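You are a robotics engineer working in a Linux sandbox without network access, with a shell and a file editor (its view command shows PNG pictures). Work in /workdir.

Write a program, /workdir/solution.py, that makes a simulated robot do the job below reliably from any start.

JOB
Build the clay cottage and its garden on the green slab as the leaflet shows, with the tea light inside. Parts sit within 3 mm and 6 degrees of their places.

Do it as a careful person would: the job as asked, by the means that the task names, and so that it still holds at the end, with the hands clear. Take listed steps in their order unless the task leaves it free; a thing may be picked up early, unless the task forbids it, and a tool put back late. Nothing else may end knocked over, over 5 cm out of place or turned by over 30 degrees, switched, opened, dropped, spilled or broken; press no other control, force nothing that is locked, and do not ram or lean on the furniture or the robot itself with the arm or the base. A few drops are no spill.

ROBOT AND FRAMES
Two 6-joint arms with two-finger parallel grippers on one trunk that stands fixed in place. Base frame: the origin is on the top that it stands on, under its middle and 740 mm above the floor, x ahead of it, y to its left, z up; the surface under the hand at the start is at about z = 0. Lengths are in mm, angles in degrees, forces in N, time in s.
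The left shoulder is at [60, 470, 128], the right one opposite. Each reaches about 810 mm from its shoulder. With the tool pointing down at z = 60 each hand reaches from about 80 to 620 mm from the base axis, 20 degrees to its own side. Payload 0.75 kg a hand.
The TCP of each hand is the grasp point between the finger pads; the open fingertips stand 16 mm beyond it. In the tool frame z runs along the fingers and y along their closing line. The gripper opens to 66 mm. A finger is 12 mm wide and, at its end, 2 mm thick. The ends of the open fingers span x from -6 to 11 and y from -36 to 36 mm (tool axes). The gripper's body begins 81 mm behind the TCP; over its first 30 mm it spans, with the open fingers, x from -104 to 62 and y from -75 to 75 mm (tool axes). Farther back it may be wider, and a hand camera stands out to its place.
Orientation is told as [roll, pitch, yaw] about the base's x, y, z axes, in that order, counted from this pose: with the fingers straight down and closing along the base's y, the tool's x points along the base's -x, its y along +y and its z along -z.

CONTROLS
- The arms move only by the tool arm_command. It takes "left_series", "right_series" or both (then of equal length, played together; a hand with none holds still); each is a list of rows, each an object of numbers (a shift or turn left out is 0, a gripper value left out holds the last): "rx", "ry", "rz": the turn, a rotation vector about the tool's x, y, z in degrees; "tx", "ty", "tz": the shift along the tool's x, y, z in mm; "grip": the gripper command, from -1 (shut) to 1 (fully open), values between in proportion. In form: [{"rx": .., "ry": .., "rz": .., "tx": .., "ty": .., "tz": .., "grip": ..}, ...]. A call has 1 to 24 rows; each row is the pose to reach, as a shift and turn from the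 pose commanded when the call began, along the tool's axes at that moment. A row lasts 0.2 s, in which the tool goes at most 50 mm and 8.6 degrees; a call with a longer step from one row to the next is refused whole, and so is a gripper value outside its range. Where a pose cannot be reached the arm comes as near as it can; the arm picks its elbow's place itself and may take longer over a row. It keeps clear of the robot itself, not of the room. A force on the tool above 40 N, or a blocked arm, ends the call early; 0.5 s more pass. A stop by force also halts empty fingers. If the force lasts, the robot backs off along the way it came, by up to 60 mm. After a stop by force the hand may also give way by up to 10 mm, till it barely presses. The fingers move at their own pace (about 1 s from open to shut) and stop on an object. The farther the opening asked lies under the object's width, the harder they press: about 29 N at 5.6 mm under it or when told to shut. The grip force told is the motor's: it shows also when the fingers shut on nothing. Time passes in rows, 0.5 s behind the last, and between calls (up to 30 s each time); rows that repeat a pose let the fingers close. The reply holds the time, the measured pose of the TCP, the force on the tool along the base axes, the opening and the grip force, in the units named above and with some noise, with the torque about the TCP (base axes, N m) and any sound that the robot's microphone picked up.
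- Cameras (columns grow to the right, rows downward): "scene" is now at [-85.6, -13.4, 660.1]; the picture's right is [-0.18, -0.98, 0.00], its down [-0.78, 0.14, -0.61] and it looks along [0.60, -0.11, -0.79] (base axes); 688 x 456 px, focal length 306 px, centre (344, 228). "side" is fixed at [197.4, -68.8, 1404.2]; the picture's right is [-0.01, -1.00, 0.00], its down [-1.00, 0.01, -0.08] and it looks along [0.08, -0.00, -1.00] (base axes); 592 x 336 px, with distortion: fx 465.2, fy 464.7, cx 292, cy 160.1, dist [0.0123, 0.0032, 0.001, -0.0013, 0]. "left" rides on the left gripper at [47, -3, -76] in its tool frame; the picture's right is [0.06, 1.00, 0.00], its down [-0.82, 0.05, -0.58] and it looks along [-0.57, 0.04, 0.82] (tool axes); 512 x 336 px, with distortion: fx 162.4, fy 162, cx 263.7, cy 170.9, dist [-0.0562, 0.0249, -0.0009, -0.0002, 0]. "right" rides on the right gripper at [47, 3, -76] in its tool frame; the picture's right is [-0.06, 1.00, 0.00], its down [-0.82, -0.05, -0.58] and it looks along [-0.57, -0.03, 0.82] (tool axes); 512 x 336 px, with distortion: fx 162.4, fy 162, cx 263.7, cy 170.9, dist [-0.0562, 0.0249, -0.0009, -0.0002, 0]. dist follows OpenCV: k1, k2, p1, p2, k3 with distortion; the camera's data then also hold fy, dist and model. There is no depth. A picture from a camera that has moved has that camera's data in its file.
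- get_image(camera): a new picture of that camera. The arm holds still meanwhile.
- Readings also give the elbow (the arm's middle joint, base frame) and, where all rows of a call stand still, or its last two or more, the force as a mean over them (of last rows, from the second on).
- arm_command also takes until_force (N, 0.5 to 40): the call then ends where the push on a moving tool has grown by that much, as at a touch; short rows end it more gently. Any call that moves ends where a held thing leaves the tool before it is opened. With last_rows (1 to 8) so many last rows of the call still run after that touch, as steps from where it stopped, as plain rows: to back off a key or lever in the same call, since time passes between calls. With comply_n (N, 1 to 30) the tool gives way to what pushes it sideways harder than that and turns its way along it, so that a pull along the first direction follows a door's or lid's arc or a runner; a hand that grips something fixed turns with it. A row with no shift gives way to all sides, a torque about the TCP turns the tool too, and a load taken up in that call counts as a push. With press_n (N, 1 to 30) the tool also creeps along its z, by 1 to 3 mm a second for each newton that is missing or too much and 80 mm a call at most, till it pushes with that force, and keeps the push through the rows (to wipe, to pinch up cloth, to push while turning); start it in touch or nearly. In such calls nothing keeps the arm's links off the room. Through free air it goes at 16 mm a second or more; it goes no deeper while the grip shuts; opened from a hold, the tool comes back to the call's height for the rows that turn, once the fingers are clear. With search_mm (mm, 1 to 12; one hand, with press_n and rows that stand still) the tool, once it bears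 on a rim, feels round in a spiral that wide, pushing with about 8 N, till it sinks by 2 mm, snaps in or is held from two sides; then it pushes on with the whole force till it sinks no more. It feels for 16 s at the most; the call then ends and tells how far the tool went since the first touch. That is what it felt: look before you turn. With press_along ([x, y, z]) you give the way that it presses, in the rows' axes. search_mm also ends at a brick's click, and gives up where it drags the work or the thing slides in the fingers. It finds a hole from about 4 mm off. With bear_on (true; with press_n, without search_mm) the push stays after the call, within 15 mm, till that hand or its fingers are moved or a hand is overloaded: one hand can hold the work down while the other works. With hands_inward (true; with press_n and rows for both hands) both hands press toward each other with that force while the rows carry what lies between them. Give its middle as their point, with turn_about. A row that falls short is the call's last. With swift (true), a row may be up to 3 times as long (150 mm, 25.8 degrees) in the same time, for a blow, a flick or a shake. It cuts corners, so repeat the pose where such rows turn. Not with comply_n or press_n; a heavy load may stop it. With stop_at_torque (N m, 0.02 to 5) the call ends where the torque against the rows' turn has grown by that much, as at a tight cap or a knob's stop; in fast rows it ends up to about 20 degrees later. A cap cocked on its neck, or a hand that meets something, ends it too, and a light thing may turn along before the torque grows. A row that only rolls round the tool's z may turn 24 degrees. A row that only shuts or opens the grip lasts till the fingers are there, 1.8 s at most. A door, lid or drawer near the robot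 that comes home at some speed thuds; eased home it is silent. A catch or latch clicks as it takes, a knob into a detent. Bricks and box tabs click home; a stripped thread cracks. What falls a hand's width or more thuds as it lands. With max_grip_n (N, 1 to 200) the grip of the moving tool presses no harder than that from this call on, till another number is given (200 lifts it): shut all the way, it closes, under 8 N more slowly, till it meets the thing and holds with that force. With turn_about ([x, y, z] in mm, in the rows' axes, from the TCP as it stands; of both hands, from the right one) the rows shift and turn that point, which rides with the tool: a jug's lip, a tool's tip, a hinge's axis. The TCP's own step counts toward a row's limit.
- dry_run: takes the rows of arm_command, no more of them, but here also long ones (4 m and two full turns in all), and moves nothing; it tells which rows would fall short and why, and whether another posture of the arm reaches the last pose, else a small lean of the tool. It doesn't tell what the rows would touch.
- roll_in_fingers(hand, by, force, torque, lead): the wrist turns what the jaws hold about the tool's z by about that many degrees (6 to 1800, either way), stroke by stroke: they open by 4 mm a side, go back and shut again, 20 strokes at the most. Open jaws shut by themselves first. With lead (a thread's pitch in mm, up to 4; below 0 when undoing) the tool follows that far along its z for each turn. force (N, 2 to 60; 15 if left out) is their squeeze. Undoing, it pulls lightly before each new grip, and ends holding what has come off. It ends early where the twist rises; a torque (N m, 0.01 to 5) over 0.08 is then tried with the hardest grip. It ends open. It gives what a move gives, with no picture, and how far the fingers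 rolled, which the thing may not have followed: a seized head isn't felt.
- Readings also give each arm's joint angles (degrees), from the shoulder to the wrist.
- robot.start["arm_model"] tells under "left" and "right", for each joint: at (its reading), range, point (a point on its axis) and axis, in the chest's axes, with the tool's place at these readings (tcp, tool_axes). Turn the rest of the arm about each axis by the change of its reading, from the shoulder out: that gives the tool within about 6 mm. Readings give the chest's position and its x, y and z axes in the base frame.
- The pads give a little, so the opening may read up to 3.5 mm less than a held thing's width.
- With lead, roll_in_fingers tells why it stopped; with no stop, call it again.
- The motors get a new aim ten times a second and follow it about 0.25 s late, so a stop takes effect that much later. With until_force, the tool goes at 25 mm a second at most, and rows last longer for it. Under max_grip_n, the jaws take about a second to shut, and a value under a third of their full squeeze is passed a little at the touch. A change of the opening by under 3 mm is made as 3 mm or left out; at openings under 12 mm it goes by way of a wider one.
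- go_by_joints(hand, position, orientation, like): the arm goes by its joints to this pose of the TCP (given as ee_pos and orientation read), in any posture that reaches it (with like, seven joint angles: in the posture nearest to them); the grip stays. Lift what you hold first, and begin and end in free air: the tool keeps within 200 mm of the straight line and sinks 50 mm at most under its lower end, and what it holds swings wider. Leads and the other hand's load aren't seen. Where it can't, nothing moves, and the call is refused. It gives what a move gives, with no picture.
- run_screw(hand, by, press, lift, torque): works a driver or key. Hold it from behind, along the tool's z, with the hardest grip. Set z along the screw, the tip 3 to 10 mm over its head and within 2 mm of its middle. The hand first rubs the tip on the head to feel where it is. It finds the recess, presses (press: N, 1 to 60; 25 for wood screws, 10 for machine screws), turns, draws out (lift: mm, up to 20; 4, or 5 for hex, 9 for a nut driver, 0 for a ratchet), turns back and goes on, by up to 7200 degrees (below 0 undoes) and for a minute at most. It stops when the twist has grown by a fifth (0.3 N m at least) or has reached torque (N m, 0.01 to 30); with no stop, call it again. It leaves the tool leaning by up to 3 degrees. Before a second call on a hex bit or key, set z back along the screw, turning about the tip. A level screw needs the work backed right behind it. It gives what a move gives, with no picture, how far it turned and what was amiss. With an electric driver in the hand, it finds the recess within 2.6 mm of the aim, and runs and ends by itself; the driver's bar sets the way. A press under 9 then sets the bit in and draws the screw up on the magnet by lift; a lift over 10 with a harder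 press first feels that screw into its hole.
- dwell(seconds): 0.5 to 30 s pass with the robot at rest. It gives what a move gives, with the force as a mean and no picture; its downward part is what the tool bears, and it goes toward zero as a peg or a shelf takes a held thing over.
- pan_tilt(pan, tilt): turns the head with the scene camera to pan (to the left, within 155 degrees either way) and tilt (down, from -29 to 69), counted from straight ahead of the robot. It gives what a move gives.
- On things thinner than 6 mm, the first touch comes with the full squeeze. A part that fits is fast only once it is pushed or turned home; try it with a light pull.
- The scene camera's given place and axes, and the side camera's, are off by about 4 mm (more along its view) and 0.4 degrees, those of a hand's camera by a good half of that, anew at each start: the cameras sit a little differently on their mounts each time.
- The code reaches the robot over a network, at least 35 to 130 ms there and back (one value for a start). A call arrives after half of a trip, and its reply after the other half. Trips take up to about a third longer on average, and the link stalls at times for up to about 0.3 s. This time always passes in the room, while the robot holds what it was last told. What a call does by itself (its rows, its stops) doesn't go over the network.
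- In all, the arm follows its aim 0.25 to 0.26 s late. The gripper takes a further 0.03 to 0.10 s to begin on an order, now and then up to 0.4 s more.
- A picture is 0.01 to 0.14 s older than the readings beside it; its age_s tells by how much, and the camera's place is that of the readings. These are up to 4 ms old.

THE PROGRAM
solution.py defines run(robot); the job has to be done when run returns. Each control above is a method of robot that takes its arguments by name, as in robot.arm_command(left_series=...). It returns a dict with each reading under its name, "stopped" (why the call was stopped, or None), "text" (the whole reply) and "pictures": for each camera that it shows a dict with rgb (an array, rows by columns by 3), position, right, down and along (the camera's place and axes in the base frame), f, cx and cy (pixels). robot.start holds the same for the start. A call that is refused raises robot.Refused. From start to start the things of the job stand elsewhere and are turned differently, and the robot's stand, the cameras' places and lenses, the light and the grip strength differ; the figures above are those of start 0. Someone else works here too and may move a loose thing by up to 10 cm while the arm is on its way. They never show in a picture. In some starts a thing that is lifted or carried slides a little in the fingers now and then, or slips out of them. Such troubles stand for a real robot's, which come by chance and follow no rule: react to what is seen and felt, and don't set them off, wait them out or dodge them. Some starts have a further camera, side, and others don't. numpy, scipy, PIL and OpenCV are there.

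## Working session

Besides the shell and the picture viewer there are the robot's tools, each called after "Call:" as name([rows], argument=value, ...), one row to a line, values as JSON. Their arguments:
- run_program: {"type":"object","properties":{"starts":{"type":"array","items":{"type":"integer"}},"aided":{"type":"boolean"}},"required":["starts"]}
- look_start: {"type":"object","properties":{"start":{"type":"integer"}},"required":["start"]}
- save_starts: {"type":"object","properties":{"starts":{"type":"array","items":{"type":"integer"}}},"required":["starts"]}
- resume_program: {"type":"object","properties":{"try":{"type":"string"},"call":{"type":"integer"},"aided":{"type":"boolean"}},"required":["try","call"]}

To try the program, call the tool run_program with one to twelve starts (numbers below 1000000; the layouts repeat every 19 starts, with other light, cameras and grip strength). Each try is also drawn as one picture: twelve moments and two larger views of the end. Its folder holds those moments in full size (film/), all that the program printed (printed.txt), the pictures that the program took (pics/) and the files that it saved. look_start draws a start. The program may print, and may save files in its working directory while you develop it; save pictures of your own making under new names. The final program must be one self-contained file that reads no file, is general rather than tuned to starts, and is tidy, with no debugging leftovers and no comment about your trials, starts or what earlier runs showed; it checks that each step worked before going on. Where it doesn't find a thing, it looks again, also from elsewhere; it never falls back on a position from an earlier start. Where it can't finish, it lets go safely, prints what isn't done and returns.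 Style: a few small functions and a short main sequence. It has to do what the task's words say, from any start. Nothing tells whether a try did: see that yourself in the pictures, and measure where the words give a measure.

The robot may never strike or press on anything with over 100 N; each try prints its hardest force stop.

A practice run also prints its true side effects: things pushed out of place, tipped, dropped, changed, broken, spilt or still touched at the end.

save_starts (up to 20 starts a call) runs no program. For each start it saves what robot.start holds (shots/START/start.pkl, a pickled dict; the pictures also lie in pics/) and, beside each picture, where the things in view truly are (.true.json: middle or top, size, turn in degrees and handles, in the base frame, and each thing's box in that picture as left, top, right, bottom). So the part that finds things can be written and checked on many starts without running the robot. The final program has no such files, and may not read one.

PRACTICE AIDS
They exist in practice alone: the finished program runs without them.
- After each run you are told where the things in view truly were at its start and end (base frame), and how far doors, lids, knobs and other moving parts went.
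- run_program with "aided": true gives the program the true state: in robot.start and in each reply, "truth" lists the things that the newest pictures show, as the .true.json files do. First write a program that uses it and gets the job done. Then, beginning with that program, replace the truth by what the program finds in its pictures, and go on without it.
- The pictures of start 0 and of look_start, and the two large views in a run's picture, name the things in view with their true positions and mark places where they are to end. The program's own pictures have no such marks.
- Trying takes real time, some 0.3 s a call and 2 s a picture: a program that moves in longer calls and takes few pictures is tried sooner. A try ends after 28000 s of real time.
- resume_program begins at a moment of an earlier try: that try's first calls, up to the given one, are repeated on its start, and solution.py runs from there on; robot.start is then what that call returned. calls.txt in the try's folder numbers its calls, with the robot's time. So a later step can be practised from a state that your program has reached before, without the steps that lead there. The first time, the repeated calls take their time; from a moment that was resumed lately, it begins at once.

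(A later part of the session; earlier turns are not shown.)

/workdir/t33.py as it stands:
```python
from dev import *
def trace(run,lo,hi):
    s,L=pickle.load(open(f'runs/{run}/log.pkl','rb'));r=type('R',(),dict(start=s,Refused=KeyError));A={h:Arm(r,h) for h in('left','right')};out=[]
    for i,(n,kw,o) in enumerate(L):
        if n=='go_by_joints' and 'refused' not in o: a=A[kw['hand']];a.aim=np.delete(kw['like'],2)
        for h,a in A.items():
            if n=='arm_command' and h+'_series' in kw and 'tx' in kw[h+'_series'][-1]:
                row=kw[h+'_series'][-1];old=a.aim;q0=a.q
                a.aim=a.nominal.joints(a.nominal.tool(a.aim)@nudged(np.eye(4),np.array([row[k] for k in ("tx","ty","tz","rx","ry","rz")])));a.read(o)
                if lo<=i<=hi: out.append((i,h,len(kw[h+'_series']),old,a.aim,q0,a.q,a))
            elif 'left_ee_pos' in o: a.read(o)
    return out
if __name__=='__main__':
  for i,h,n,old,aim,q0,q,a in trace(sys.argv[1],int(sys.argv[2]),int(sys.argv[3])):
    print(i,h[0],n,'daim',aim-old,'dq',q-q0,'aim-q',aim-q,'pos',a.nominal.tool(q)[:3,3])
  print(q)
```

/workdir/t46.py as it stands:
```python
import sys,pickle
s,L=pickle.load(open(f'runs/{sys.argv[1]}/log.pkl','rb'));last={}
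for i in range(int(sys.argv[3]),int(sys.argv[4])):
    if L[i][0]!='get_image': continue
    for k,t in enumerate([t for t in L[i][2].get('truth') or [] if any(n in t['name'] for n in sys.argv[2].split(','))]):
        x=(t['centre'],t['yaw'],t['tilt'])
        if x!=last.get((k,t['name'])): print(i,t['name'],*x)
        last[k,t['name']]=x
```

Call:
run_program(starts=[135,136,137,139,142,144,146,149,150,151], aided=true)

```text
start 135: the program ran to its end; ended at 1490 s after 768 calls; force stops 0; side effects: none; picture: runs/022_start135/film.png
truly, at the start (base frame, mm): green clay garden slab middle [361.0, 0.0, 19.0], turned -90.0 degrees; battery tea light middle [195.0, -28.0, 23.0], turned 31.0 degrees; cottage back wall middle [476.0, 230.0, 46.0], turned -90.0 degrees; cottage doorway wall middle [421.0, 230.0, 46.0], turned -90.0 degrees; blue clay door middle [256.0, 230.0, 42.0], turned -90.0 degrees; cottage gable wall middle [366.0, 230.0, 57.0], turned -90.0 degrees; cottage gable wall middle [311.0, 230.0, 57.0], turned -90.0 degrees; red clay roof middle [456.0, -210.0, 41.0], turned -90.0 degrees; square clay chimney middle [512.0, -384.0, 25.0], turned 18.0 degrees; clay tree trunk middle [446.0, -385.0, 44.0], turned -90.0 degrees; clay tree crown middle [341.0, -200.0, 30.0], turned -90.0 degrees; white clay fence middle [381.0, -355.0, 36.0], turned -90.0 degrees; red clay toadstool middle [249.0, -127.0, 27.0], turned -9.0 degrees; red clay toadstool middle [188.0, -256.0, 18.0], turned -130.0 degrees; red clay toadstool middle [228.0, -206.0, 26.0], turned 136.0 degrees; cottage ware board middle [371.0, 0.0, 5.0], turned -90.0 degrees
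truly, at the end (base frame, mm): green clay garden slab middle [361.0, 0.0, 19.0], turned -90.0 degrees; battery tea light middle [379.0, 31.0, 40.0], turned 89.0 degrees; cottage back wall middle [411.0, 30.0, 49.0], turned -90.0 degrees; cottage doorway wall middle [347.0, 30.0, 49.0], turned -90.0 degrees; blue clay door middle [348.0, 44.0, 40.0], turned -90.0 degrees; cottage gable wall middle [379.0, -13.0, 71.0], turned 0.0 degrees; cottage gable wall middle [379.0, 73.0, 71.0], turned 0.0 degrees; red clay roof middle [379.0, 31.0, 103.0], turned -90.0 degrees; square clay chimney middle [379.0, 5.0, 139.0], turned 90.0 degrees; clay tree trunk middle [396.0, -78.0, 46.0], turned 23.0 degrees; clay tree crown middle [397.0, -77.0, 84.0], turned -150.0 degrees; white clay fence middle [303.0, -57.0, 38.0], turned -90.0 degrees; red clay toadstool middle [306.0, 88.0, 35.0], turned 17.0 degrees; red clay toadstool middle [343.0, -88.0, 35.0], turned 79.0 degrees; red clay toadstool middle [294.0, 3.0, 35.0], turned 80.0 degrees; garden pieces block middle [360.0, -355.0, 18.0], turned -90.0 degrees
Trying again: the tea light is not where it was seen.
The cottage and its garden are built.

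start 136: the program ran to its end; ended at 1422 s after 783 calls; force stops 0; side effects: none; picture: runs/022_start136/film.png
truly, at the start (base frame, mm): green clay garden slab middle [366.0, 16.0, 19.0], turned -14.0 degrees; battery tea light middle [154.0, 42.0, 17.0], turned 178.0 degrees; cottage back wall middle [476.0, 230.0, 46.0], turned -90.0 degrees; cottage doorway wall middle [421.0, 230.0, 46.0], turned -90.0 degrees; blue clay door middle [256.0, 230.0, 42.0], turned -90.0 degrees; cottage gable wall middle [366.0, 230.0, 57.0], turned -90.0 degrees; cottage gable wall middle [311.0, 230.0, 57.0], turned -90.0 degrees; red clay roof middle [467.0, -182.0, 41.0], turned -84.0 degrees; square clay chimney middle [531.0, -301.0, 25.0], turned -117.0 degrees; clay tree trunk middle [446.0, -385.0, 44.0], turned -90.0 degrees; clay tree crown middle [341.0, -200.0, 30.0], turned -90.0 degrees; white clay fence middle [381.0, -355.0, 36.0], turned -90.0 degrees; red clay toadstool middle [136.0, -80.0, 9.0], turned -115.0 degrees; red clay toadstool middle [179.0, -358.0, 18.0], turned -17.0 degrees; red clay toadstool middle [169.0, -193.0, 18.0], turned -21.0 degrees; slab rack middle [371.0, 230.0, 18.0], turned -90.0 degrees
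truly, at the end (base frame, mm): green clay garden slab middle [366.0, 16.0, 19.0], turned -14.0 degrees; battery tea light middle [341.0, 41.0, 40.0], turned 160.0 degrees; cottage back wall middle [350.0, 72.0, 49.0], turned -14.0 degrees; cottage doorway wall middle [334.0, 10.0, 49.0], turned -14.0 degrees; blue clay door middle [320.0, 13.0, 40.0], turned -14.0 degrees; cottage gable wall middle [384.0, 31.0, 71.0], turned -104.0 degrees; cottage gable wall middle [301.0, 52.0, 71.0], turned -104.0 degrees; red clay roof middle [342.0, 42.0, 103.0], turned -14.0 degrees; square clay chimney middle [367.0, 35.0, 139.0], turned -15.0 degrees; clay tree trunk middle [451.0, 31.0, 46.0], turned 61.0 degrees; clay tree crown middle [451.0, 31.0, 84.0], turned -105.0 degrees; white clay fence middle [409.0, -54.0, 38.0], turned 166.0 degrees; red clay toadstool middle [268.0, -15.0, 35.0], turned 68.0 degrees; red clay toadstool middle [347.0, -48.0, 35.0], turned -134.0 degrees; red clay toadstool middle [448.0, -22.0, 35.0], turned -118.0 degrees; garden pieces block middle [361.0, -355.0, 18.0], turned -90.0 degrees
The cottage and its garden are built.

start 137: the program ran to its end; ended at 1563 s after 843 calls; force stops 0; side effects: none; picture: runs/022_start137/film.png
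truly, at the start (base frame, mm): green clay garden slab middle [385.0, 11.0, 19.0], turned 100.0 degrees; battery tea light middle [116.0, -192.0, 17.0], turned -58.0 degrees; cottage back wall middle [476.0, 230.0, 46.0], turned -90.0 degrees; cottage doorway wall middle [421.0, 230.0, 46.0], turned -90.0 degrees; blue clay door middle [256.0, 230.0, 42.0], turned -90.0 degrees; cottage gable wall middle [366.0, 230.0, 57.0], turned -90.0 degrees; cottage gable wall middle [311.0, 230.0, 57.0], turned -90.0 degrees; red clay roof middle [456.0, -210.0, 41.0], turned -90.0 degrees; square clay chimney middle [555.0, -301.0, 16.0], turned 64.0 degrees; clay tree trunk middle [446.0, -385.0, 44.0], turned -90.0 degrees; clay tree crown middle [341.0, -200.0, 30.0], turned -90.0 degrees; white clay fence middle [381.0, -355.0, 36.0], turned -90.0 degrees; red clay toadstool middle [171.0, -326.0, 18.0], turned 80.0 degrees; red clay toadstool middle [195.0, -441.0, 18.0], turned -145.0 degrees; red clay toadstool middle [199.0, -392.0, 18.0], turned -147.0 degrees; cottage ware board middle [371.0, 0.0, 5.0], turned -90.0 degrees
truly, at the end (base frame, mm): green clay garden slab middle [384.0, 13.0, 19.0], turned 100.0 degrees; battery tea light middle [372.0, -20.0, 40.0], turned -148.0 degrees; cottage back wall middle [340.0, -25.0, 49.0], turned -80.0 degrees; cottage doorway wall middle [403.0, -14.0, 49.0], turned 100.0 degrees; blue clay door middle [405.0, -28.0, 40.0], turned -80.0 degrees; cottage gable wall middle [379.0, -62.0, 71.0], turned 10.0 degrees; cottage gable wall middle [365.0, 23.0, 71.0], turned 10.0 degrees; red clay roof middle [372.0, -19.0, 103.0], turned 100.0 degrees; square clay chimney middle [368.0, 7.0, 139.0], turned -170.0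 degrees; clay tree trunk middle [336.0, 84.0, 46.0], turned -20.0 degrees; clay tree crown middle [336.0, 84.0, 84.0], turned 152.0 degrees; white clay fence middle [431.0, 80.0, 38.0], turned 100.0 degrees; red clay toadstool middle [387.0, 103.0, 35.0], turned -149.0 degrees; red clay toadstool middle [453.0, -64.0, 35.0], turned 148.0 degrees; red clay toadstool middle [450.0, 21.0, 35.0], turned 29.0 degrees; garden pieces block middle [361.0, -355.0, 18.0], turned -90.0 degrees
Trying again: the right arm didn't get there (out of reach).
The cottage and its garden are built.

start 139: the program ran to its end; ended at 1473 s after 782 calls; force stops 0; side effects: none; picture: runs/022_start139/film.png
truly, at the start (base frame, mm): green clay garden slab middle [380.0, 26.0, 19.0], turned 94.0 degrees; battery tea light middle [309.0, -139.0, 26.0], turned 74.0 degrees; cottage back wall middle [476.0, 230.0, 46.0], turned -90.0 degrees; cottage doorway wall middle [421.0, 230.0, 46.0], turned -90.0 degrees; blue clay door middle [256.0, 230.0, 42.0], turned -90.0 degrees; cottage gable wall middle [366.0, 230.0, 57.0], turned -90.0 degrees; cottage gable wall middle [311.0, 230.0, 57.0], turned -90.0 degrees; red clay roof middle [456.0, -210.0, 41.0], turned -90.0 degrees; square clay chimney middle [429.0, -452.0, 16.0], turned 76.0 degrees; clay tree trunk middle [446.0, -385.0, 44.0], turned -90.0 degrees; clay tree crown middle [341.0, -200.0, 30.0], turned -90.0 degrees; white clay fence middle [381.0, -355.0, 36.0], turned -90.0 degrees; red clay toadstool middle [177.0, -119.0, 18.0], turned 1.0 degrees; red clay toadstool middle [192.0, -400.0, 18.0], turned 78.0 degrees; red clay toadstool middle [174.0, -178.0, 18.0], turned -164.0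 degrees; slab rack middle [371.0, 230.0, 18.0], turned -90.0 degrees
truly, at the end (base frame, mm): green clay garden slab middle [380.0, 26.0, 19.0], turned 94.0 degrees; battery tea light middle [364.0, -6.0, 40.0], turned -129.0 degrees; cottage back wall middle [332.0, -8.0, 49.0], turned -86.0 degrees; cottage doorway wall middle [396.0, -4.0, 49.0], turned 94.0 degrees; blue clay door middle [397.0, -17.0, 40.0], turned -86.0 degrees; cottage gable wall middle [366.0, -49.0, 71.0], turned 4.0 degrees; cottage gable wall middle [361.0, 37.0, 71.0], turned 4.0 degrees; red clay roof middle [363.0, -6.0, 103.0], turned 94.0 degrees; square clay chimney middle [362.0, 20.0, 139.0], turned 93.0 degrees; clay tree trunk middle [340.0, 102.0, 46.0], turned -21.0 degrees; clay tree crown middle [340.0, 102.0, 84.0], turned 153.0 degrees; white clay fence middle [434.0, 87.0, 38.0], turned -86.0 degrees; red clay toadstool middle [392.0, 115.0, 35.0], turned -76.0 degrees; red clay toadstool middle [441.0, -58.0, 35.0], turned 36.0 degrees; red clay toadstool middle [447.0, 27.0, 35.0], turned 159.0 degrees; garden pieces block middle [360.0, -355.0, 18.0], turned -90.0 degrees
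Trying again: the right arm didn't get there (out of reach).
Trying again: the right arm didn't get there (out of reach).
The cottage and its garden are built.

start 142: the program ran to its end; ended at 1525 s after 850 calls; force stops 0; side effects: none; picture: runs/022_start142/film.png
truly, at the start (base frame, mm): green clay garden slab middle [357.0, -35.0, 19.0], turned 107.0 degrees; battery tea light middle [108.0, -10.0, 17.0], turned 177.0 degrees; cottage back wall middle [426.0, 180.0, 46.0], turned -90.0 degrees; cottage doorway wall middle [371.0, 180.0, 46.0], turned -90.0 degrees; blue clay door middle [206.0, 180.0, 42.0], turned -90.0 degrees; cottage gable wall middle [316.0, 180.0, 57.0], turned -90.0 degrees; cottage gable wall middle [261.0, 180.0, 57.0], turned -90.0 degrees; red clay roof middle [406.0, -260.0, 41.0], turned -90.0 degrees; square clay chimney middle [518.0, -322.0, 16.0], turned -130.0 degrees; clay tree trunk middle [396.0, -435.0, 44.0], turned -90.0 degrees; clay tree crown middle [291.0, -250.0, 30.0], turned -90.0 degrees; white clay fence middle [331.0, -405.0, 36.0], turned -90.0 degrees; red clay toadstool middle [151.0, -181.0, 18.0], turned 105.0 degrees; red clay toadstool middle [115.0, -362.0, 18.0], turned -84.0 degrees; red clay toadstool middle [132.0, -228.0, 13.0], turned -80.0 degrees; garden pieces block middle [311.0, -405.0, 18.0], turned -90.0 degrees
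truly, at the end (base frame, mm): green clay garden slab middle [358.0, -34.0, 19.0], turned 107.0 degrees; battery tea light middle [350.0, -68.0, 40.0], turned -161.0 degrees; cottage back wall middle [319.0, -77.0, 49.0], turned -73.0 degrees; cottage doorway wall middle [380.0, -59.0, 49.0], turned 107.0 degrees; blue clay door middle [384.0, -73.0, 40.0], turned -73.0 degrees; cottage gable wall middle [363.0, -110.0, 71.0], turned -163.0 degrees; cottage gable wall middle [337.0, -27.0, 71.0], turned -163.0 degrees; red clay roof middle [350.0, -67.0, 103.0], turned 107.0 degrees; square clay chimney middle [343.0, -43.0, 139.0], turned 17.0 degrees; clay tree trunk middle [301.0, 30.0, 46.0], turned -15.0 degrees; clay tree crown middle [301.0, 30.0, 84.0], turned 114.0 degrees; white clay fence middle [396.0, 38.0, 38.0], turned 107.0 degrees; red clay toadstool middle [349.0, 54.0, 35.0], turned 105.0 degrees; red clay toadstool middle [436.0, -102.0, 35.0], turned 156.0 degrees; red clay toadstool middle [423.0, -17.0, 35.0], turned 14.0 degrees; garden pieces block middle [310.0, -404.0, 18.0], turned -90.0 degrees
The cottage and its garden are built.

start 144: the program ran to its end; ended at 1358 s after 735 calls; force stops 0; side effects: none; picture: runs/022_start144/film.png
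truly, at the start (base frame, mm): green clay garden slab middle [361.0, 0.0, 19.0], turned -90.0 degrees; battery tea light middle [266.0, -207.0, 26.0], turned 136.0 degrees; cottage back wall middle [476.0, 230.0, 46.0], turned -90.0 degrees; cottage doorway wall middle [421.0, 230.0, 46.0], turned -90.0 degrees; blue clay door middle [256.0, 230.0, 42.0], turned -90.0 degrees; cottage gable wall middle [366.0, 230.0, 57.0], turned -90.0 degrees; cottage gable wall middle [311.0, 230.0, 57.0], turned -90.0 degrees; red clay roof middle [456.0, -210.0, 41.0], turned -90.0 degrees; square clay chimney middle [509.0, -430.0, 25.0], turned 105.0 degrees; clay tree trunk middle [446.0, -385.0, 44.0], turned -90.0 degrees; clay tree crown middle [341.0, -200.0, 30.0], turned -90.0 degrees; white clay fence middle [381.0, -355.0, 36.0], turned -90.0 degrees; red clay toadstool middle [285.0, -142.0, 27.0], turned -40.0 degrees; red clay toadstool middle [181.0, -177.0, 18.0], turned 109.0 degrees; red clay toadstool middle [178.0, -397.0, 18.0], turned -38.0 degrees; slab rack middle [371.0, 230.0, 18.0], turned -90.0 degrees
truly, at the end (base frame, mm): green clay garden slab middle [361.0, 0.0, 19.0], turned -90.0 degrees; battery tea light middle [379.0, 31.0, 40.0], turned 60.0 degrees; cottage back wall middle [412.0, 31.0, 49.0], turned -90.0 degrees; cottage doorway wall middle [348.0, 31.0, 49.0], turned -90.0 degrees; blue clay door middle [347.0, 44.0, 40.0], turned -90.0 degrees; cottage gable wall middle [380.0, -13.0, 71.0], turned 0.0 degrees; cottage gable wall middle [380.0, 74.0, 71.0], turned 0.0 degrees; red clay roof middle [380.0, 31.0, 103.0], turned -90.0 degrees; square clay chimney middle [381.0, 6.0, 139.0], turned -89.0 degrees; clay tree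 trunk middle [397.0, -78.0, 46.0], turned 23.0 degrees; clay tree crown middle [397.0, -78.0, 84.0], turned -142.0 degrees; white clay fence middle [304.0, -57.0, 38.0], turned -90.0 degrees; red clay toadstool middle [306.0, 89.0, 35.0], turned -117.0 degrees; red clay toadstool middle [294.0, 4.0, 35.0], turned -81.0 degrees; red clay toadstool middle [343.0, -87.0, 35.0], turned 112.0 degrees; garden pieces block middle [361.0, -355.0, 18.0], turned -90.0 degrees
Trying again: the right arm didn't get there (out of reach).
The cottage and its garden are built.

start 146: the program ran to its end; ended at 1391 s after 725 calls; force stops 0; side effects: none; picture: runs/022_start146/film.png
truly, at the start (base frame, mm): green clay garden slab middle [368.0, 18.0, 19.0], turned -75.0 degrees; battery tea light middle [220.0, -26.0, 26.0], turned 33.0 degrees; cottage back wall middle [476.0, 230.0, 46.0], turned -90.0 degrees; cottage doorway wall middle [421.0, 230.0, 46.0], turned -90.0 degrees; blue clay door middle [256.0, 230.0, 42.0], turned -90.0 degrees; cottage gable wall middle [366.0, 230.0, 57.0], turned -90.0 degrees; cottage gable wall middle [311.0, 230.0, 57.0], turned -90.0 degrees; red clay roof middle [456.0, -210.0, 41.0], turned -90.0 degrees; square clay chimney middle [522.0, -337.0, 25.0], turned 60.0 degrees; clay tree trunk middle [446.0, -385.0, 44.0], turned -90.0 degrees; clay tree crown middle [341.0, -200.0, 30.0], turned -90.0 degrees; white clay fence middle [381.0, -355.0, 36.0], turned -90.0 degrees; red clay toadstool middle [175.0, -220.0, 18.0], turned 58.0 degrees; red clay toadstool middle [261.0, -225.0, 27.0], turned -104.0 degrees; red clay toadstool middle [193.0, -137.0, 18.0], turned -161.0 degrees; slab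 rack middle [371.0, 230.0, 18.0], turned -90.0 degrees
truly, at the end (base frame, mm): green clay garden slab middle [368.0, 18.0, 19.0], turned -75.0 degrees; battery tea light middle [378.0, 52.0, 40.0], turned 51.0 degrees; cottage back wall middle [409.0, 60.0, 49.0], turned -75.0 degrees; cottage doorway wall middle [347.0, 43.0, 49.0], turned -75.0 degrees; blue clay door middle [344.0, 57.0, 40.0], turned -75.0 degrees; cottage gable wall middle [389.0, 10.0, 71.0], turned 15.0 degrees; cottage gable wall middle [366.0, 93.0, 71.0], turned 15.0 degrees; red clay roof middle [377.0, 53.0, 103.0], turned -75.0 degrees; square clay chimney middle [384.0, 28.0, 139.0], turned 106.0 degrees; clay tree trunk middle [422.0, -48.0, 46.0], turned 32.0 degrees; clay tree crown middle [423.0, -48.0, 84.0], turned -135.0 degrees; white clay fence middle [328.0, -52.0, 38.0], turned 105.0 degrees; red clay toadstool middle [374.0, -71.0, 35.0], turned -60.0 degrees; red clay toadstool middle [302.0, 4.0, 35.0], turned 101.0 degrees; red clay toadstool middle [293.0, 89.0, 35.0], turned 50.0 degrees; garden pieces block middle [360.0, -355.0, 18.0], turned -90.0 degrees
The cottage and its garden are built.

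start 149: the program ran to its end; ended at 1359 s after 727 calls; force stops 0; side effects: none; picture: runs/022_start149/film.png
truly, at the start (base frame, mm): green clay garden slab middle [361.0, 0.0, 19.0], turned -90.0 degrees; battery tea light middle [239.0, 11.0, 26.0], turned 11.0 degrees; cottage back wall middle [476.0, 230.0, 46.0], turned -90.0 degrees; cottage doorway wall middle [421.0, 230.0, 46.0], turned -90.0 degrees; blue clay door middle [256.0, 230.0, 42.0], turned -90.0 degrees; cottage gable wall middle [366.0, 230.0, 57.0], turned -90.0 degrees; cottage gable wall middle [311.0, 230.0, 57.0], turned -90.0 degrees; red clay roof middle [456.0, -210.0, 41.0], turned -90.0 degrees; square clay chimney middle [568.0, -326.0, 10.0], turned -92.0 degrees; clay tree trunk middle [446.0, -385.0, 44.0], turned -90.0 degrees; clay tree crown middle [341.0, -200.0, 30.0], turned -90.0 degrees; white clay fence middle [381.0, -355.0, 36.0], turned -90.0 degrees; red clay toadstool middle [172.0, -202.0, 18.0], turned 35.0 degrees; red clay toadstool middle [253.0, -221.0, 27.0], turned -173.0 degrees; red clay toadstool middle [170.0, -321.0, 18.0], turned -50.0 degrees; cottage ware board middle [371.0, 0.0, 5.0], turned -90.0 degrees
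truly, at the end (base frame, mm): green clay garden slab middle [361.0, 0.0, 19.0], turned -90.0 degrees; battery tea light middle [379.0, 30.0, 40.0], turned -8.0 degrees; cottage back wall middle [412.0, 30.0, 49.0], turned -90.0 degrees; cottage doorway wall middle [347.0, 30.0, 49.0], turned -90.0 degrees; blue clay door middle [348.0, 44.0, 40.0], turned -90.0 degrees; cottage gable wall middle [380.0, -13.0, 71.0], turned 0.0 degrees; cottage gable wall middle [380.0, 72.0, 71.0], turned 0.0 degrees; red clay roof middle [380.0, 30.0, 103.0], turned -90.0 degrees; square clay chimney middle [380.0, 5.0, 139.0], turned 90.0 degrees; clay tree trunk middle [396.0, -78.0, 46.0], turned 24.0 degrees; clay tree crown middle [396.0, -78.0, 84.0], turned -142.0 degrees; white clay fence middle [304.0, -58.0, 38.0], turned 90.0 degrees; red clay toadstool middle [294.0, 3.0, 35.0], turned 174.0 degrees; red clay toadstool middle [306.0, 89.0, 35.0], turned 82.0 degrees; red clay toadstool middle [344.0, -88.0, 35.0], turned 173.0 degrees; garden pieces block middle [362.0, -355.0, 18.0], turned -90.0 degrees
Trying again: the toadstool has moved.
The cottage and its garden are built.

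start 150: the program ran to its end; ended at 1383 s after 723 calls; force stops 0; side effects: none; picture: runs/022_start150/film.png
truly, at the start (base frame, mm): green clay garden slab middle [404.0, 17.0, 19.0], turned -179.0 degrees; battery tea light middle [152.0, -215.0, 17.0], turned 31.0 degrees; cottage back wall middle [476.0, 230.0, 46.0], turned -90.0 degrees; cottage doorway wall middle [421.0, 230.0, 46.0], turned -90.0 degrees; blue clay door middle [256.0, 230.0, 42.0], turned -90.0 degrees; cottage gable wall middle [366.0, 230.0, 57.0], turned -90.0 degrees; cottage gable wall middle [311.0, 230.0, 57.0], turned -90.0 degrees; red clay roof middle [456.0, -210.0, 41.0], turned -90.0 degrees; square clay chimney middle [566.0, -435.0, 10.0], turned 105.0 degrees; clay tree trunk middle [446.0, -385.0, 44.0], turned -90.0 degrees; clay tree crown middle [341.0, -200.0, 30.0], turned -90.0 degrees; white clay fence middle [381.0, -355.0, 36.0], turned -90.0 degrees; red clay toadstool middle [248.0, -46.0, 27.0], turned 0.0 degrees; red clay toadstool middle [210.0, -328.0, 27.0], turned -142.0 degrees; red clay toadstool middle [189.0, -270.0, 18.0], turned 81.0 degrees; slab rack middle [371.0, 230.0, 18.0], turned -90.0 degrees
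truly, at the end (base frame, mm): green clay garden slab middle [404.0, 17.0, 19.0], turned -179.0 degrees; battery tea light middle [435.0, 0.0, 40.0], turned -80.0 degrees; cottage back wall middle [435.0, -32.0, 49.0], turned 1.0 degrees; cottage doorway wall middle [434.0, 32.0, 49.0], turned -179.0 degrees; blue clay door middle [448.0, 32.0, 40.0], turned 1.0 degrees; cottage gable wall middle [478.0, 0.0, 71.0], turned -89.0 degrees; cottage gable wall middle [392.0, -1.0, 71.0], turned -89.0 degrees; red clay roof middle [435.0, 0.0, 103.0], turned -179.0 degrees; square clay chimney middle [409.0, 0.0, 139.0], turned 92.0 degrees; clay tree trunk middle [327.0, -19.0, 46.0], turned 35.0 degrees; clay tree crown middle [327.0, -19.0, 84.0], turned -171.0 degrees; white clay fence middle [345.0, 74.0, 38.0], turned 1.0 degrees; red clay toadstool middle [491.0, 74.0, 35.0], turned -28.0 degrees; red clay toadstool middle [316.0, 34.0, 35.0], turned -112.0 degrees; red clay toadstool middle [406.0, 84.0, 35.0], turned 34.0 degrees; garden pieces block middle [361.0, -355.0, 18.0], turned -90.0 degrees
The cottage and its garden are built.

start 151: the program ran to its end; ended at 1480 s after 785 calls; force stops 0; side effects: none; picture: runs/022_start151/film.png
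truly, at the start (base frame, mm): green clay garden slab middle [363.0, -51.0, 19.0], turned -173.0 degrees; battery tea light middle [73.0, -134.0, 17.0], turned -115.0 degrees; cottage back wall middle [426.0, 180.0, 46.0], turned -90.0 degrees; cottage doorway wall middle [371.0, 180.0, 46.0], turned -90.0 degrees; blue clay door middle [206.0, 180.0, 42.0], turned -90.0 degrees; cottage gable wall middle [316.0, 180.0, 57.0], turned -90.0 degrees; cottage gable wall middle [261.0, 180.0, 57.0], turned -90.0 degrees; red clay roof middle [406.0, -260.0, 41.0], turned -90.0 degrees; square clay chimney middle [511.0, -326.0, 16.0], turned 113.0 degrees; clay tree trunk middle [396.0, -435.0, 44.0], turned -90.0 degrees; clay tree crown middle [291.0, -250.0, 30.0], turned -90.0 degrees; white clay fence middle [331.0, -405.0, 36.0], turned -90.0 degrees; red clay toadstool middle [142.0, -138.0, 18.0], turned -118.0 degrees; red clay toadstool middle [137.0, -288.0, 9.0], turned -101.0 degrees; red clay toadstool middle [276.0, -405.0, 33.0], turned -90.0 degrees; garden pieces block middle [311.0, -405.0, 18.0], turned -90.0 degrees
truly, at the end (base frame, mm): green clay garden slab middle [363.0, -51.0, 19.0], turned -173.0 degrees; battery tea light middle [395.0, -65.0, 40.0], turned -146.0 degrees; cottage back wall middle [399.0, -97.0, 49.0], turned -173.0 degrees; cottage doorway wall middle [391.0, -34.0, 49.0], turned -173.0 degrees; blue clay door middle [405.0, -32.0, 40.0], turned -173.0 degrees; cottage gable wall middle [439.0, -60.0, 71.0], turned -83.0 degrees; cottage gable wall middle [353.0, -70.0, 71.0], turned -83.0 degrees; red clay roof middle [396.0, -65.0, 103.0], turned -173.0 degrees; square clay chimney middle [370.0, -68.0, 139.0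], turned 6.0 degrees; clay tree trunk middle [290.0, -95.0, 46.0], turned 46.0 degrees; clay tree crown middle [290.0, -95.0, 84.0], turned 179.0 degrees; white clay fence middle [299.0, 0.0, 38.0], turned 7.0 degrees; red clay toadstool middle [358.0, 15.0, 35.0], turned -117.0 degrees; red clay toadstool middle [444.0, 14.0, 35.0], turned -3.0 degrees; red clay toadstool middle [274.0, -43.0, 35.0], turned 22.0 degrees; garden pieces block middle [310.0, -405.0, 18.0], turned -90.0 degrees
Trying again: the toadstool is not where it was seen.
The cottage and its garden are built.
```

```bash
cd /workdir; python ev.py $(ls runs | grep ^022); grep -h -B3 TROUBLE runs/022_start{137,139,144}/notes.txt | cut -c1-230; tail -qn1 runs/022*/notes.txt | cut -c1-60
```

```text
022_start135 do:1.0/0 te:1.0/0 do:0.0/0 ba:0.0/0 ga:0.5/0 ga:0.5/0 ro:1.0/0 ch:1.0/0 tr:0.1/0 cr:1.4/0 fe:1.0/0 to:0.8/0 to:0.8/0 to:0.8/0 | slab moved [0. 0.] 0.0 calls 768
022_start136 do:0.1/0 te:0.4/0 do:0.6/0 ba:1.0/0 ga:1.8/0 ga:1.3/0 ro:1.5/0 ch:0.8/0 tr:0.9/0 cr:0.9/0 fe:0.8/0 to:1.4/0 to:0.8/0 to:1.5/0 | slab moved [0. 0.] 0.0 calls 783
022_start137 do:0.4/0 te:0.6/0 do:0.1/0 ba:0.2/0 ga:0.5/0 ga:1.2/0 ro:0.8/0 ch:1.5/0 tr:0.3/0 cr:0.3/0 fe:0.3/0 to:1.0/0 to:1.1/0 to:0.9/0 | slab moved [-1.  2.] 0.0 calls 843
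022_start139 do:0.1/0 te:0.8/0 do:1.1/0 ba:0.6/0 ga:1.5/0 ga:0.9/0 ro:1.4/0 ch:0.8/1 tr:0.7/0 cr:0.7/0 fe:0.9/0 to:0.8/0 to:1.0/0 to:0.8/0 | slab moved [0. 0.] 0.0 calls 782
022_start142 do:1.0/0 te:0.5/0 do:0.4/0 ba:0.3/0 ga:1.4/0 ga:0.5/0 ro:1.0/0 ch:1.0/0 tr:0.8/0 cr:0.8/0 fe:0.7/0 to:1.7/0 to:0.8/0 to:0.8/0 | slab moved [1. 1.] 0.0 calls 850
022_start144 do:0.0/0 te:1.0/0 do:1.4/0 ba:1.4/0 ga:1.5/0 ga:1.1/0 ro:1.4/0 ch:2.8/1!! tr:1.0/0 cr:1.0/0 fe:1.4/0 to:1.2/0 to:1.3/0 to:1.2/0 | slab moved [0. 0.] 0.0 calls 735
022_start146 do:0.9/0 te:0.5/0 do:0.5/0 ba:0.5/0 ga:0.7/0 ga:0.6/0 ro:1.5/0 ch:1.5/1 tr:0.3/0 cr:1.0/0 fe:1.5/0 to:1.2/0 to:1.0/0 to:1.2/0 | slab moved [0. 0.] 0.0 calls 725
022_start149 do:1.0/0 te:0.1/0 do:0.0/0 ba:1.0/0 ga:1.5/0 ga:1.1/0 ro:1.0/0 ch:1.4/0 tr:0.1/0 cr:0.1/0 fe:1.0/0 to:1.2/0 to:0.8/0 to:1.2/0 | slab moved [0. 0.] 0.0 calls 727
022_start150 do:0.3/0 te:0.8/0 do:0.5/0 ba:0.5/0 ga:0.9/0 ga:0.9/0 ro:0.8/0 ch:1.2/1 tr:0.5/0 cr:0.5/0 fe:0.2/0 to:1.0/0 to:0.8/0 to:0.9/0 | slab moved [0. 0.] 0.0 calls 723
022_start151 do:0.3/0 te:0.2/0 do:0.6/0 ba:0.1/0 ga:1.4/0 ga:1.0/0 ro:1.1/0 ch:0.9/0 tr:0.3/0 cr:0.3/0 fe:0.8/0 to:1.3/0 to:1.2/0 to:0.9/0 | slab moved [0. 0.] 0.0 calls 785
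[758] route right 30 (0 0 26) seat
[762] recheck (0.38 0.01 -0.21 0.08 -0.24 -0.6) 0.82 #135
[762] TEXT None | right hand out of reach, approached as far as the arm can: row 6 (row 6: the arm would meet the robot's body; short by 6.0 mm and 0.0 degrees)
[763] TROUBLE the right arm didn't get there (out of reach)
--
[681] route right 30 (0 0 26) seat
[685] recheck (-0.7 -0.6 0.3 -0.5 1.4 0.7) 0.70 #118
[685] TEXT None | right hand out of reach, approached as far as the arm can: row 7 (row 7: the arm would meet the robot's body; short by 4.0 mm and 0.0 degrees)
[686] TROUBLE the right arm didn't get there (out of reach)
--
[700] route right 15 (0 0 26) seat
[706] recheck (0.4 0.4 -0.1 0.2 -0.3 -1) 0.72 #121
[706] TEXT None | right hand out of reach, approached as far as the arm can: row 6 (row 6: the arm would meet the robot's body; short by 5.0 mm and 0.0 degrees)
[707] TROUBLE the right arm didn't get there (out of reach)
--
[654] route right 30 (0 0 26) seat
[658] recheck (0.15 0.06 0.36 -0.45 0.39 0.45) 0.78 #117
[658] TEXT None | right hand out of reach, approached as far as the arm can: row 5 (row 5: the arm would meet the robot's body; short by 6.0 mm and 0.0 degrees)
[659] TROUBLE the right arm didn't get there (out of reach)
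[768] real 2285.13 cpu 207.19 rss 274 arm_command (407 1499.
[783] real 2325.65 cpu 187.04 rss 277 arm_command (417 1555.
[843] real 2410.76 cpu 207.99 rss 304 arm_command (458 1646.
[782] real 2341.27 cpu 183.86 rss 275 arm_command (427 1588.
[850] real 2487.73 cpu 198.67 rss 290 arm_command (462 1699.
[735] real 2170.08 cpu 186.07 rss 248 arm_command (387 1434.
[725] real 2214.68 cpu 184.65 rss 269 arm_command (384 1471.
[727] real 2218.36 cpu 195.98 rss 247 arm_command (381 1466.
[723] real 2188.14 cpu 179.70 rss 267 arm_command (384 1474.
[785] real 2370.31 cpu 204.20 rss 271 arm_command (417 1587.
```

```bash
cd /workdir && cat t48.py; cat ev.py; grep -n "FILL\|drift\|review roof\|review chim" runs/022_start144/notes.txt | sed -n 7,22p; python t46.py 022_start144 roof,slab,chimney,gable 340 730 | head -40
```

```text
from dev import *
from t33 import trace
run='019_start61';s,L=pickle.load(open(f'runs/{run}/log.pkl','rb'))
for c in (734,840):
  for i,h,n,old,aim,q0,q,a in trace(run,c,c):
    print(i,L[i][2]['text'])
    for k,row in enumerate(L[i][1][h+'_series']):
        T=a.nominal.tool(old)@nudged(np.eye(4),np.array([row[k] for k in ("tx","ty","tz","rx","ry","rz")]));q=a.nominal.joints(T)
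        b=a.balls(q);f,u,hd=np.split(b,(8,13))
        if 2<k<10: print(k+1,T[:3,3],q,'foot %.0f upper %.0f mast %.0f'%(FOOT.distance(hd[:,:3]-a.chain.stand[:3,3]*(1,1,0),hd[:,3],300),between(hd,u),clearance(b+(0,0,500,0),[Thing(MAST,shift(z=500))],300)),'w',a.width)
"""ev.py run..: end state against the seats (aided runs)"""
from dev import *
def evaluate(th):
    W=Table();W.slab.T=[t for t in th if t.kind is SLAB][0].T;out=[];th=list(th)
    for seat in sum(W.steps,[]):
        if seat.kind is ROOF: W.parts[5].T=seat.T
        if seat.kind is TRUNK: W.parts[6].T=seat.T
        c=[t for t in th if t.kind is seat.kind]
        if not c: out.append(seat.kind.name[:2]+':?');continue
        t=min(c,key=lambda t:apart(t.T,seat.T)[0]);d,a=apart(t.twin(seat.T),t.T);a=max(a,t.tilt)
        if d<20: th.remove(t)
        out.append('%s:%.1f/%d%s'%(seat.kind.name[:2],d,a,'!!' if d>2.6 or a>5 else ''))
    return ' '.join(out)
if __name__=='__main__':
  for r in sys.argv[1:]:
    r=r.split('/')[-1];s,L=pickle.load(open(f'runs/{r}/log.pkl','rb'));last={};first=[t for t in s['truth'] if 'slab' in t['name']][0]
    for n,kw,o in L:
        now={}
        for t in o.get('truth') or []: now.setdefault(t['name'],[]).append(t)
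        if n=='get_image':
            for k,v in now.items(): last[k]=v+[u for u in last.get(k,[]) if all(np.linalg.norm(np.subtract(u['centre'],w['centre']))>12 for w in v)][:(3 if 'toad' in k else 2 if 'gable' in k else 1)-len(v)]
    sl=[v[0] for k,v in last.items() if 'slab' in k][0]
    print(r,evaluate(true_things(sum(last.values(),[]))),'| slab moved',np.subtract(sl['centre'],first['centre'])[:2],sl['yaw']-first['yaw'],'calls',len(L))
165:[343] ==== FILL roof
189:[391] ==== FILL chimney
207:[423] drift (0 1.7 0)
212:[437] ==== FILL trunk
232:[478] ==== FILL crown
252:[518] ==== FILL fence
272:[558] ==== FILL toadstool
292:[603] ==== FILL toadstool
312:[647] ==== FILL toadstool
319:[665] ==== FILL toadstool
338:[735] review roof (-1.3 1.5 -0.5 0.1 0.1 0)
339:[735] review chimney (0.24 -0.24 0.28 -0.31 0.08 0.4) 171.79 (0.65 0.58 0.65 0.59 0.62 0.71)
342 green clay garden slab [361.0, 0.0, 19.0] -90.0 0
342 cottage gable wall [379.0, -13.0, 71.0] 0.0 0
342 cottage gable wall [379.0, 73.0, 71.0] 0.0 0
342 red clay roof [456.0, -210.0, 41.0] -90.0 0
342 square clay chimney [509.0, -430.0, 25.0] 105.0 0
364 red clay roof [380.0, 30.0, 158.0] -90.0 1
367 red clay roof [379.0, 29.0, 155.0] -90.0 1
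370 red clay roof [380.0, 30.0, 150.0] -90.0 1
373 red clay roof [381.0, 30.0, 138.0] -90.0 1
376 red clay roof [380.0, 31.0, 111.0] -90.0 0
379 cottage gable wall [380.0, -13.0, 71.0] 0.0 0
379 cottage gable wall [380.0, 74.0, 71.0] 0.0 0
379 red clay roof [380.0, 31.0, 103.0] -90.0 0
383 cottage gable wall [380.0, 73.0, 71.0] 0.0 0
393 square clay chimney [517.0, -404.0, 19.0] 115.0 90
409 square clay chimney [382.0, 10.0, 165.0] -90.0 4
413 square clay chimney [383.0, 11.0, 166.0] -90.0 4
415 square clay chimney [381.0, 4.0, 154.0] -90.0 0
418 square clay chimney [380.0, 5.0, 144.0] -89.0 0
421 cottage gable wall [380.0, -12.0, 71.0] 0.0 1
421 cottage gable wall [380.0, 74.0, 71.0] 0.0 1
421 red clay roof [380.0, 32.0, 103.0] -90.0 0
421 square clay chimney [380.0, 6.0, 139.0] -89.0 0
424 cottage gable wall [380.0, -13.0, 71.0] 0.0 0
424 cottage gable wall [380.0, 73.0, 71.0] 0.0 0
424 red clay roof [380.0, 31.0, 103.0] -90.0 0
424 square clay chimney [380.0, 5.0, 139.0] -89.0 0
428 square clay chimney [380.0, 6.0, 139.0] -89.0 0
505 square clay chimney [380.0, 5.0, 139.0] -89.0 0
549 cottage gable wall [380.0, 74.0, 71.0] 0.0 0
581 slab rack [371.0, 230.0, 18.0] -90.0 0
637 square clay chimney [381.0, 6.0, 139.0] -89.0 0
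```

```bash
cd /workdir && for r in runs/019* runs/02[0-2]*; do echo $(basename $r) $(grep -h "review roof" $r/notes.txt | tail -1 | cut -d' ' -f4-) $(grep -h "review chim" $r/notes.txt | tail -1| cut -d' ' -f4-6) $(python ev.py $r | grep -o "ro:[^ ]* ch:[^ ]*"); done
```

```text
019_start41 (0.59 -0.48 0.02 0 0.02 -0.18) (-0.12 0.39 0.09 ro:1.0/0 ch:0.7/0
019_start46 ro:177.0/180!! ch:312.2/32!!
019_start47 (0.82 0.68 -0.73 0.22 0.09 0.35) (-0.36 0.16 0.31 ro:1.1/0 ch:1.0/0
019_start55 (-0.5 -0.84 -0.62 0.06 -0.21 -0.17) (-0.1 0.3 0.1 ro:1.6/0 ch:1.2/1
019_start61 (1.1 0.6 -0.7 0.1 0 0.4) (0.4 0.28 0.11 ro:1.6/0 ch:2.2/0
020_start100 ro:259.6/0!! ch:387.5/34!!
020_start101 ro:232.9/176!! ch:493.0/18!!
020_start102 ro:258.7/11!! ch:411.2/16!!
020_start103 ro:177.3/180!! ch:312.5/32!!
020_start105 ro:283.6/12!! ch:457.2/36!!
020_start106 ro:259.6/0!! ch:467.2/15!!
020_start107 ro:191.3/70!! ch:480.7/18!!
020_start108 ro:280.1/14!! ch:405.1/45!!
021_start114 (0.2 1.1 -0.5 0.1 0 -0.3) (-0.11 0.38 0.02 ro:1.0/0 ch:0.7/0
021_start115 (-1 1.3 -0.4 0.1 0 0.1) (-0.42 0.5 0.4 ro:1.4/0 ch:1.4/0
021_start119 (-0.44 0.1 -0.31 0.19 0.06 -0.29) (-0.2 0.6 0.12 ro:1.0/0 ch:1.0/0
021_start120 ro:1.2/0 ch:1.0/0
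021_start121 (-0.7 0.66 -0.4 0.01 -0.03 0.06) (0.04 0.46 0.18 ro:1.2/0 ch:0.8/0
021_start122 (1.2 -1 -0.4 -0.1 0.2 0) (-0.53 -0.06 0.03 ro:2.2/0 ch:1.4/0
021_start124 (0.05 -0.33 -0.51 -0.03 0.07 -0.22) (-0.18 0.12 0.48 ro:0.8/0 ch:1.1/0
021_start126 (1.3 1 -0.5 -0.1 0 0.2) (0.01 0.11 0.06 ro:0.8/0 ch:1.3/1
021_start128 (0.8 0.01 -0.32 0.05 0.01 -0.21) (-0.04 0.63 0.21 ro:1.4/0 ch:1.9/0
021_start129 (0.14 -0.22 -0.67 -0.03 -0.05 0.17) (0.1 -0.39 0.28 ro:0.4/0 ch:0.3/0
022_start135 (-0.83 0.31 -0.63 0.07 -0.06 0.14) (-0.55 0.37 0.41 ro:1.0/0 ch:1.0/0
022_start136 (0.01 0.91 -0.16 0.01 0.07 0.01) (-0.04 0.47 0.2 ro:1.5/0 ch:0.8/0
022_start137 (0.5 -1.3 -0.5 0 0 0) (0.26 -0.13 0.28 ro:0.8/0 ch:1.5/0
022_start139 (-0.28 0.31 -0.47 -0.07 -0.09 -0.05) (0.06 -0.23 0.1 ro:1.4/0 ch:0.8/1
022_start142 (1 -1 -0.5 0 0.1 0) (-0.17 -0.26 0.3 ro:1.0/0 ch:1.0/0
022_start144 (-1.3 1.5 -0.5 0.1 0.1 0) (0.24 -0.24 0.28 ro:1.4/0 ch:2.8/1!!
022_start146 (-0.94 0.6 -0.47 0.23 0.02 0.14) (0.15 0.04 0.31 ro:1.5/0 ch:1.5/1
022_start149 (-0.1 0.89 -0.38 0.1 0.03 0.28) (-0.61 0.39 0.18 ro:1.0/0 ch:1.4/0
022_start150 (-0.66 0.27 -0.62 -0.02 -0.13 -0.19) (-0.42 0.35 0.29 ro:0.8/0 ch:1.2/1
022_start151 (-0.37 -0.24 -0.4 0.08 0.05 0.12) (0.03 -0.31 0.13 ro:1.1/0 ch:0.9/0
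```

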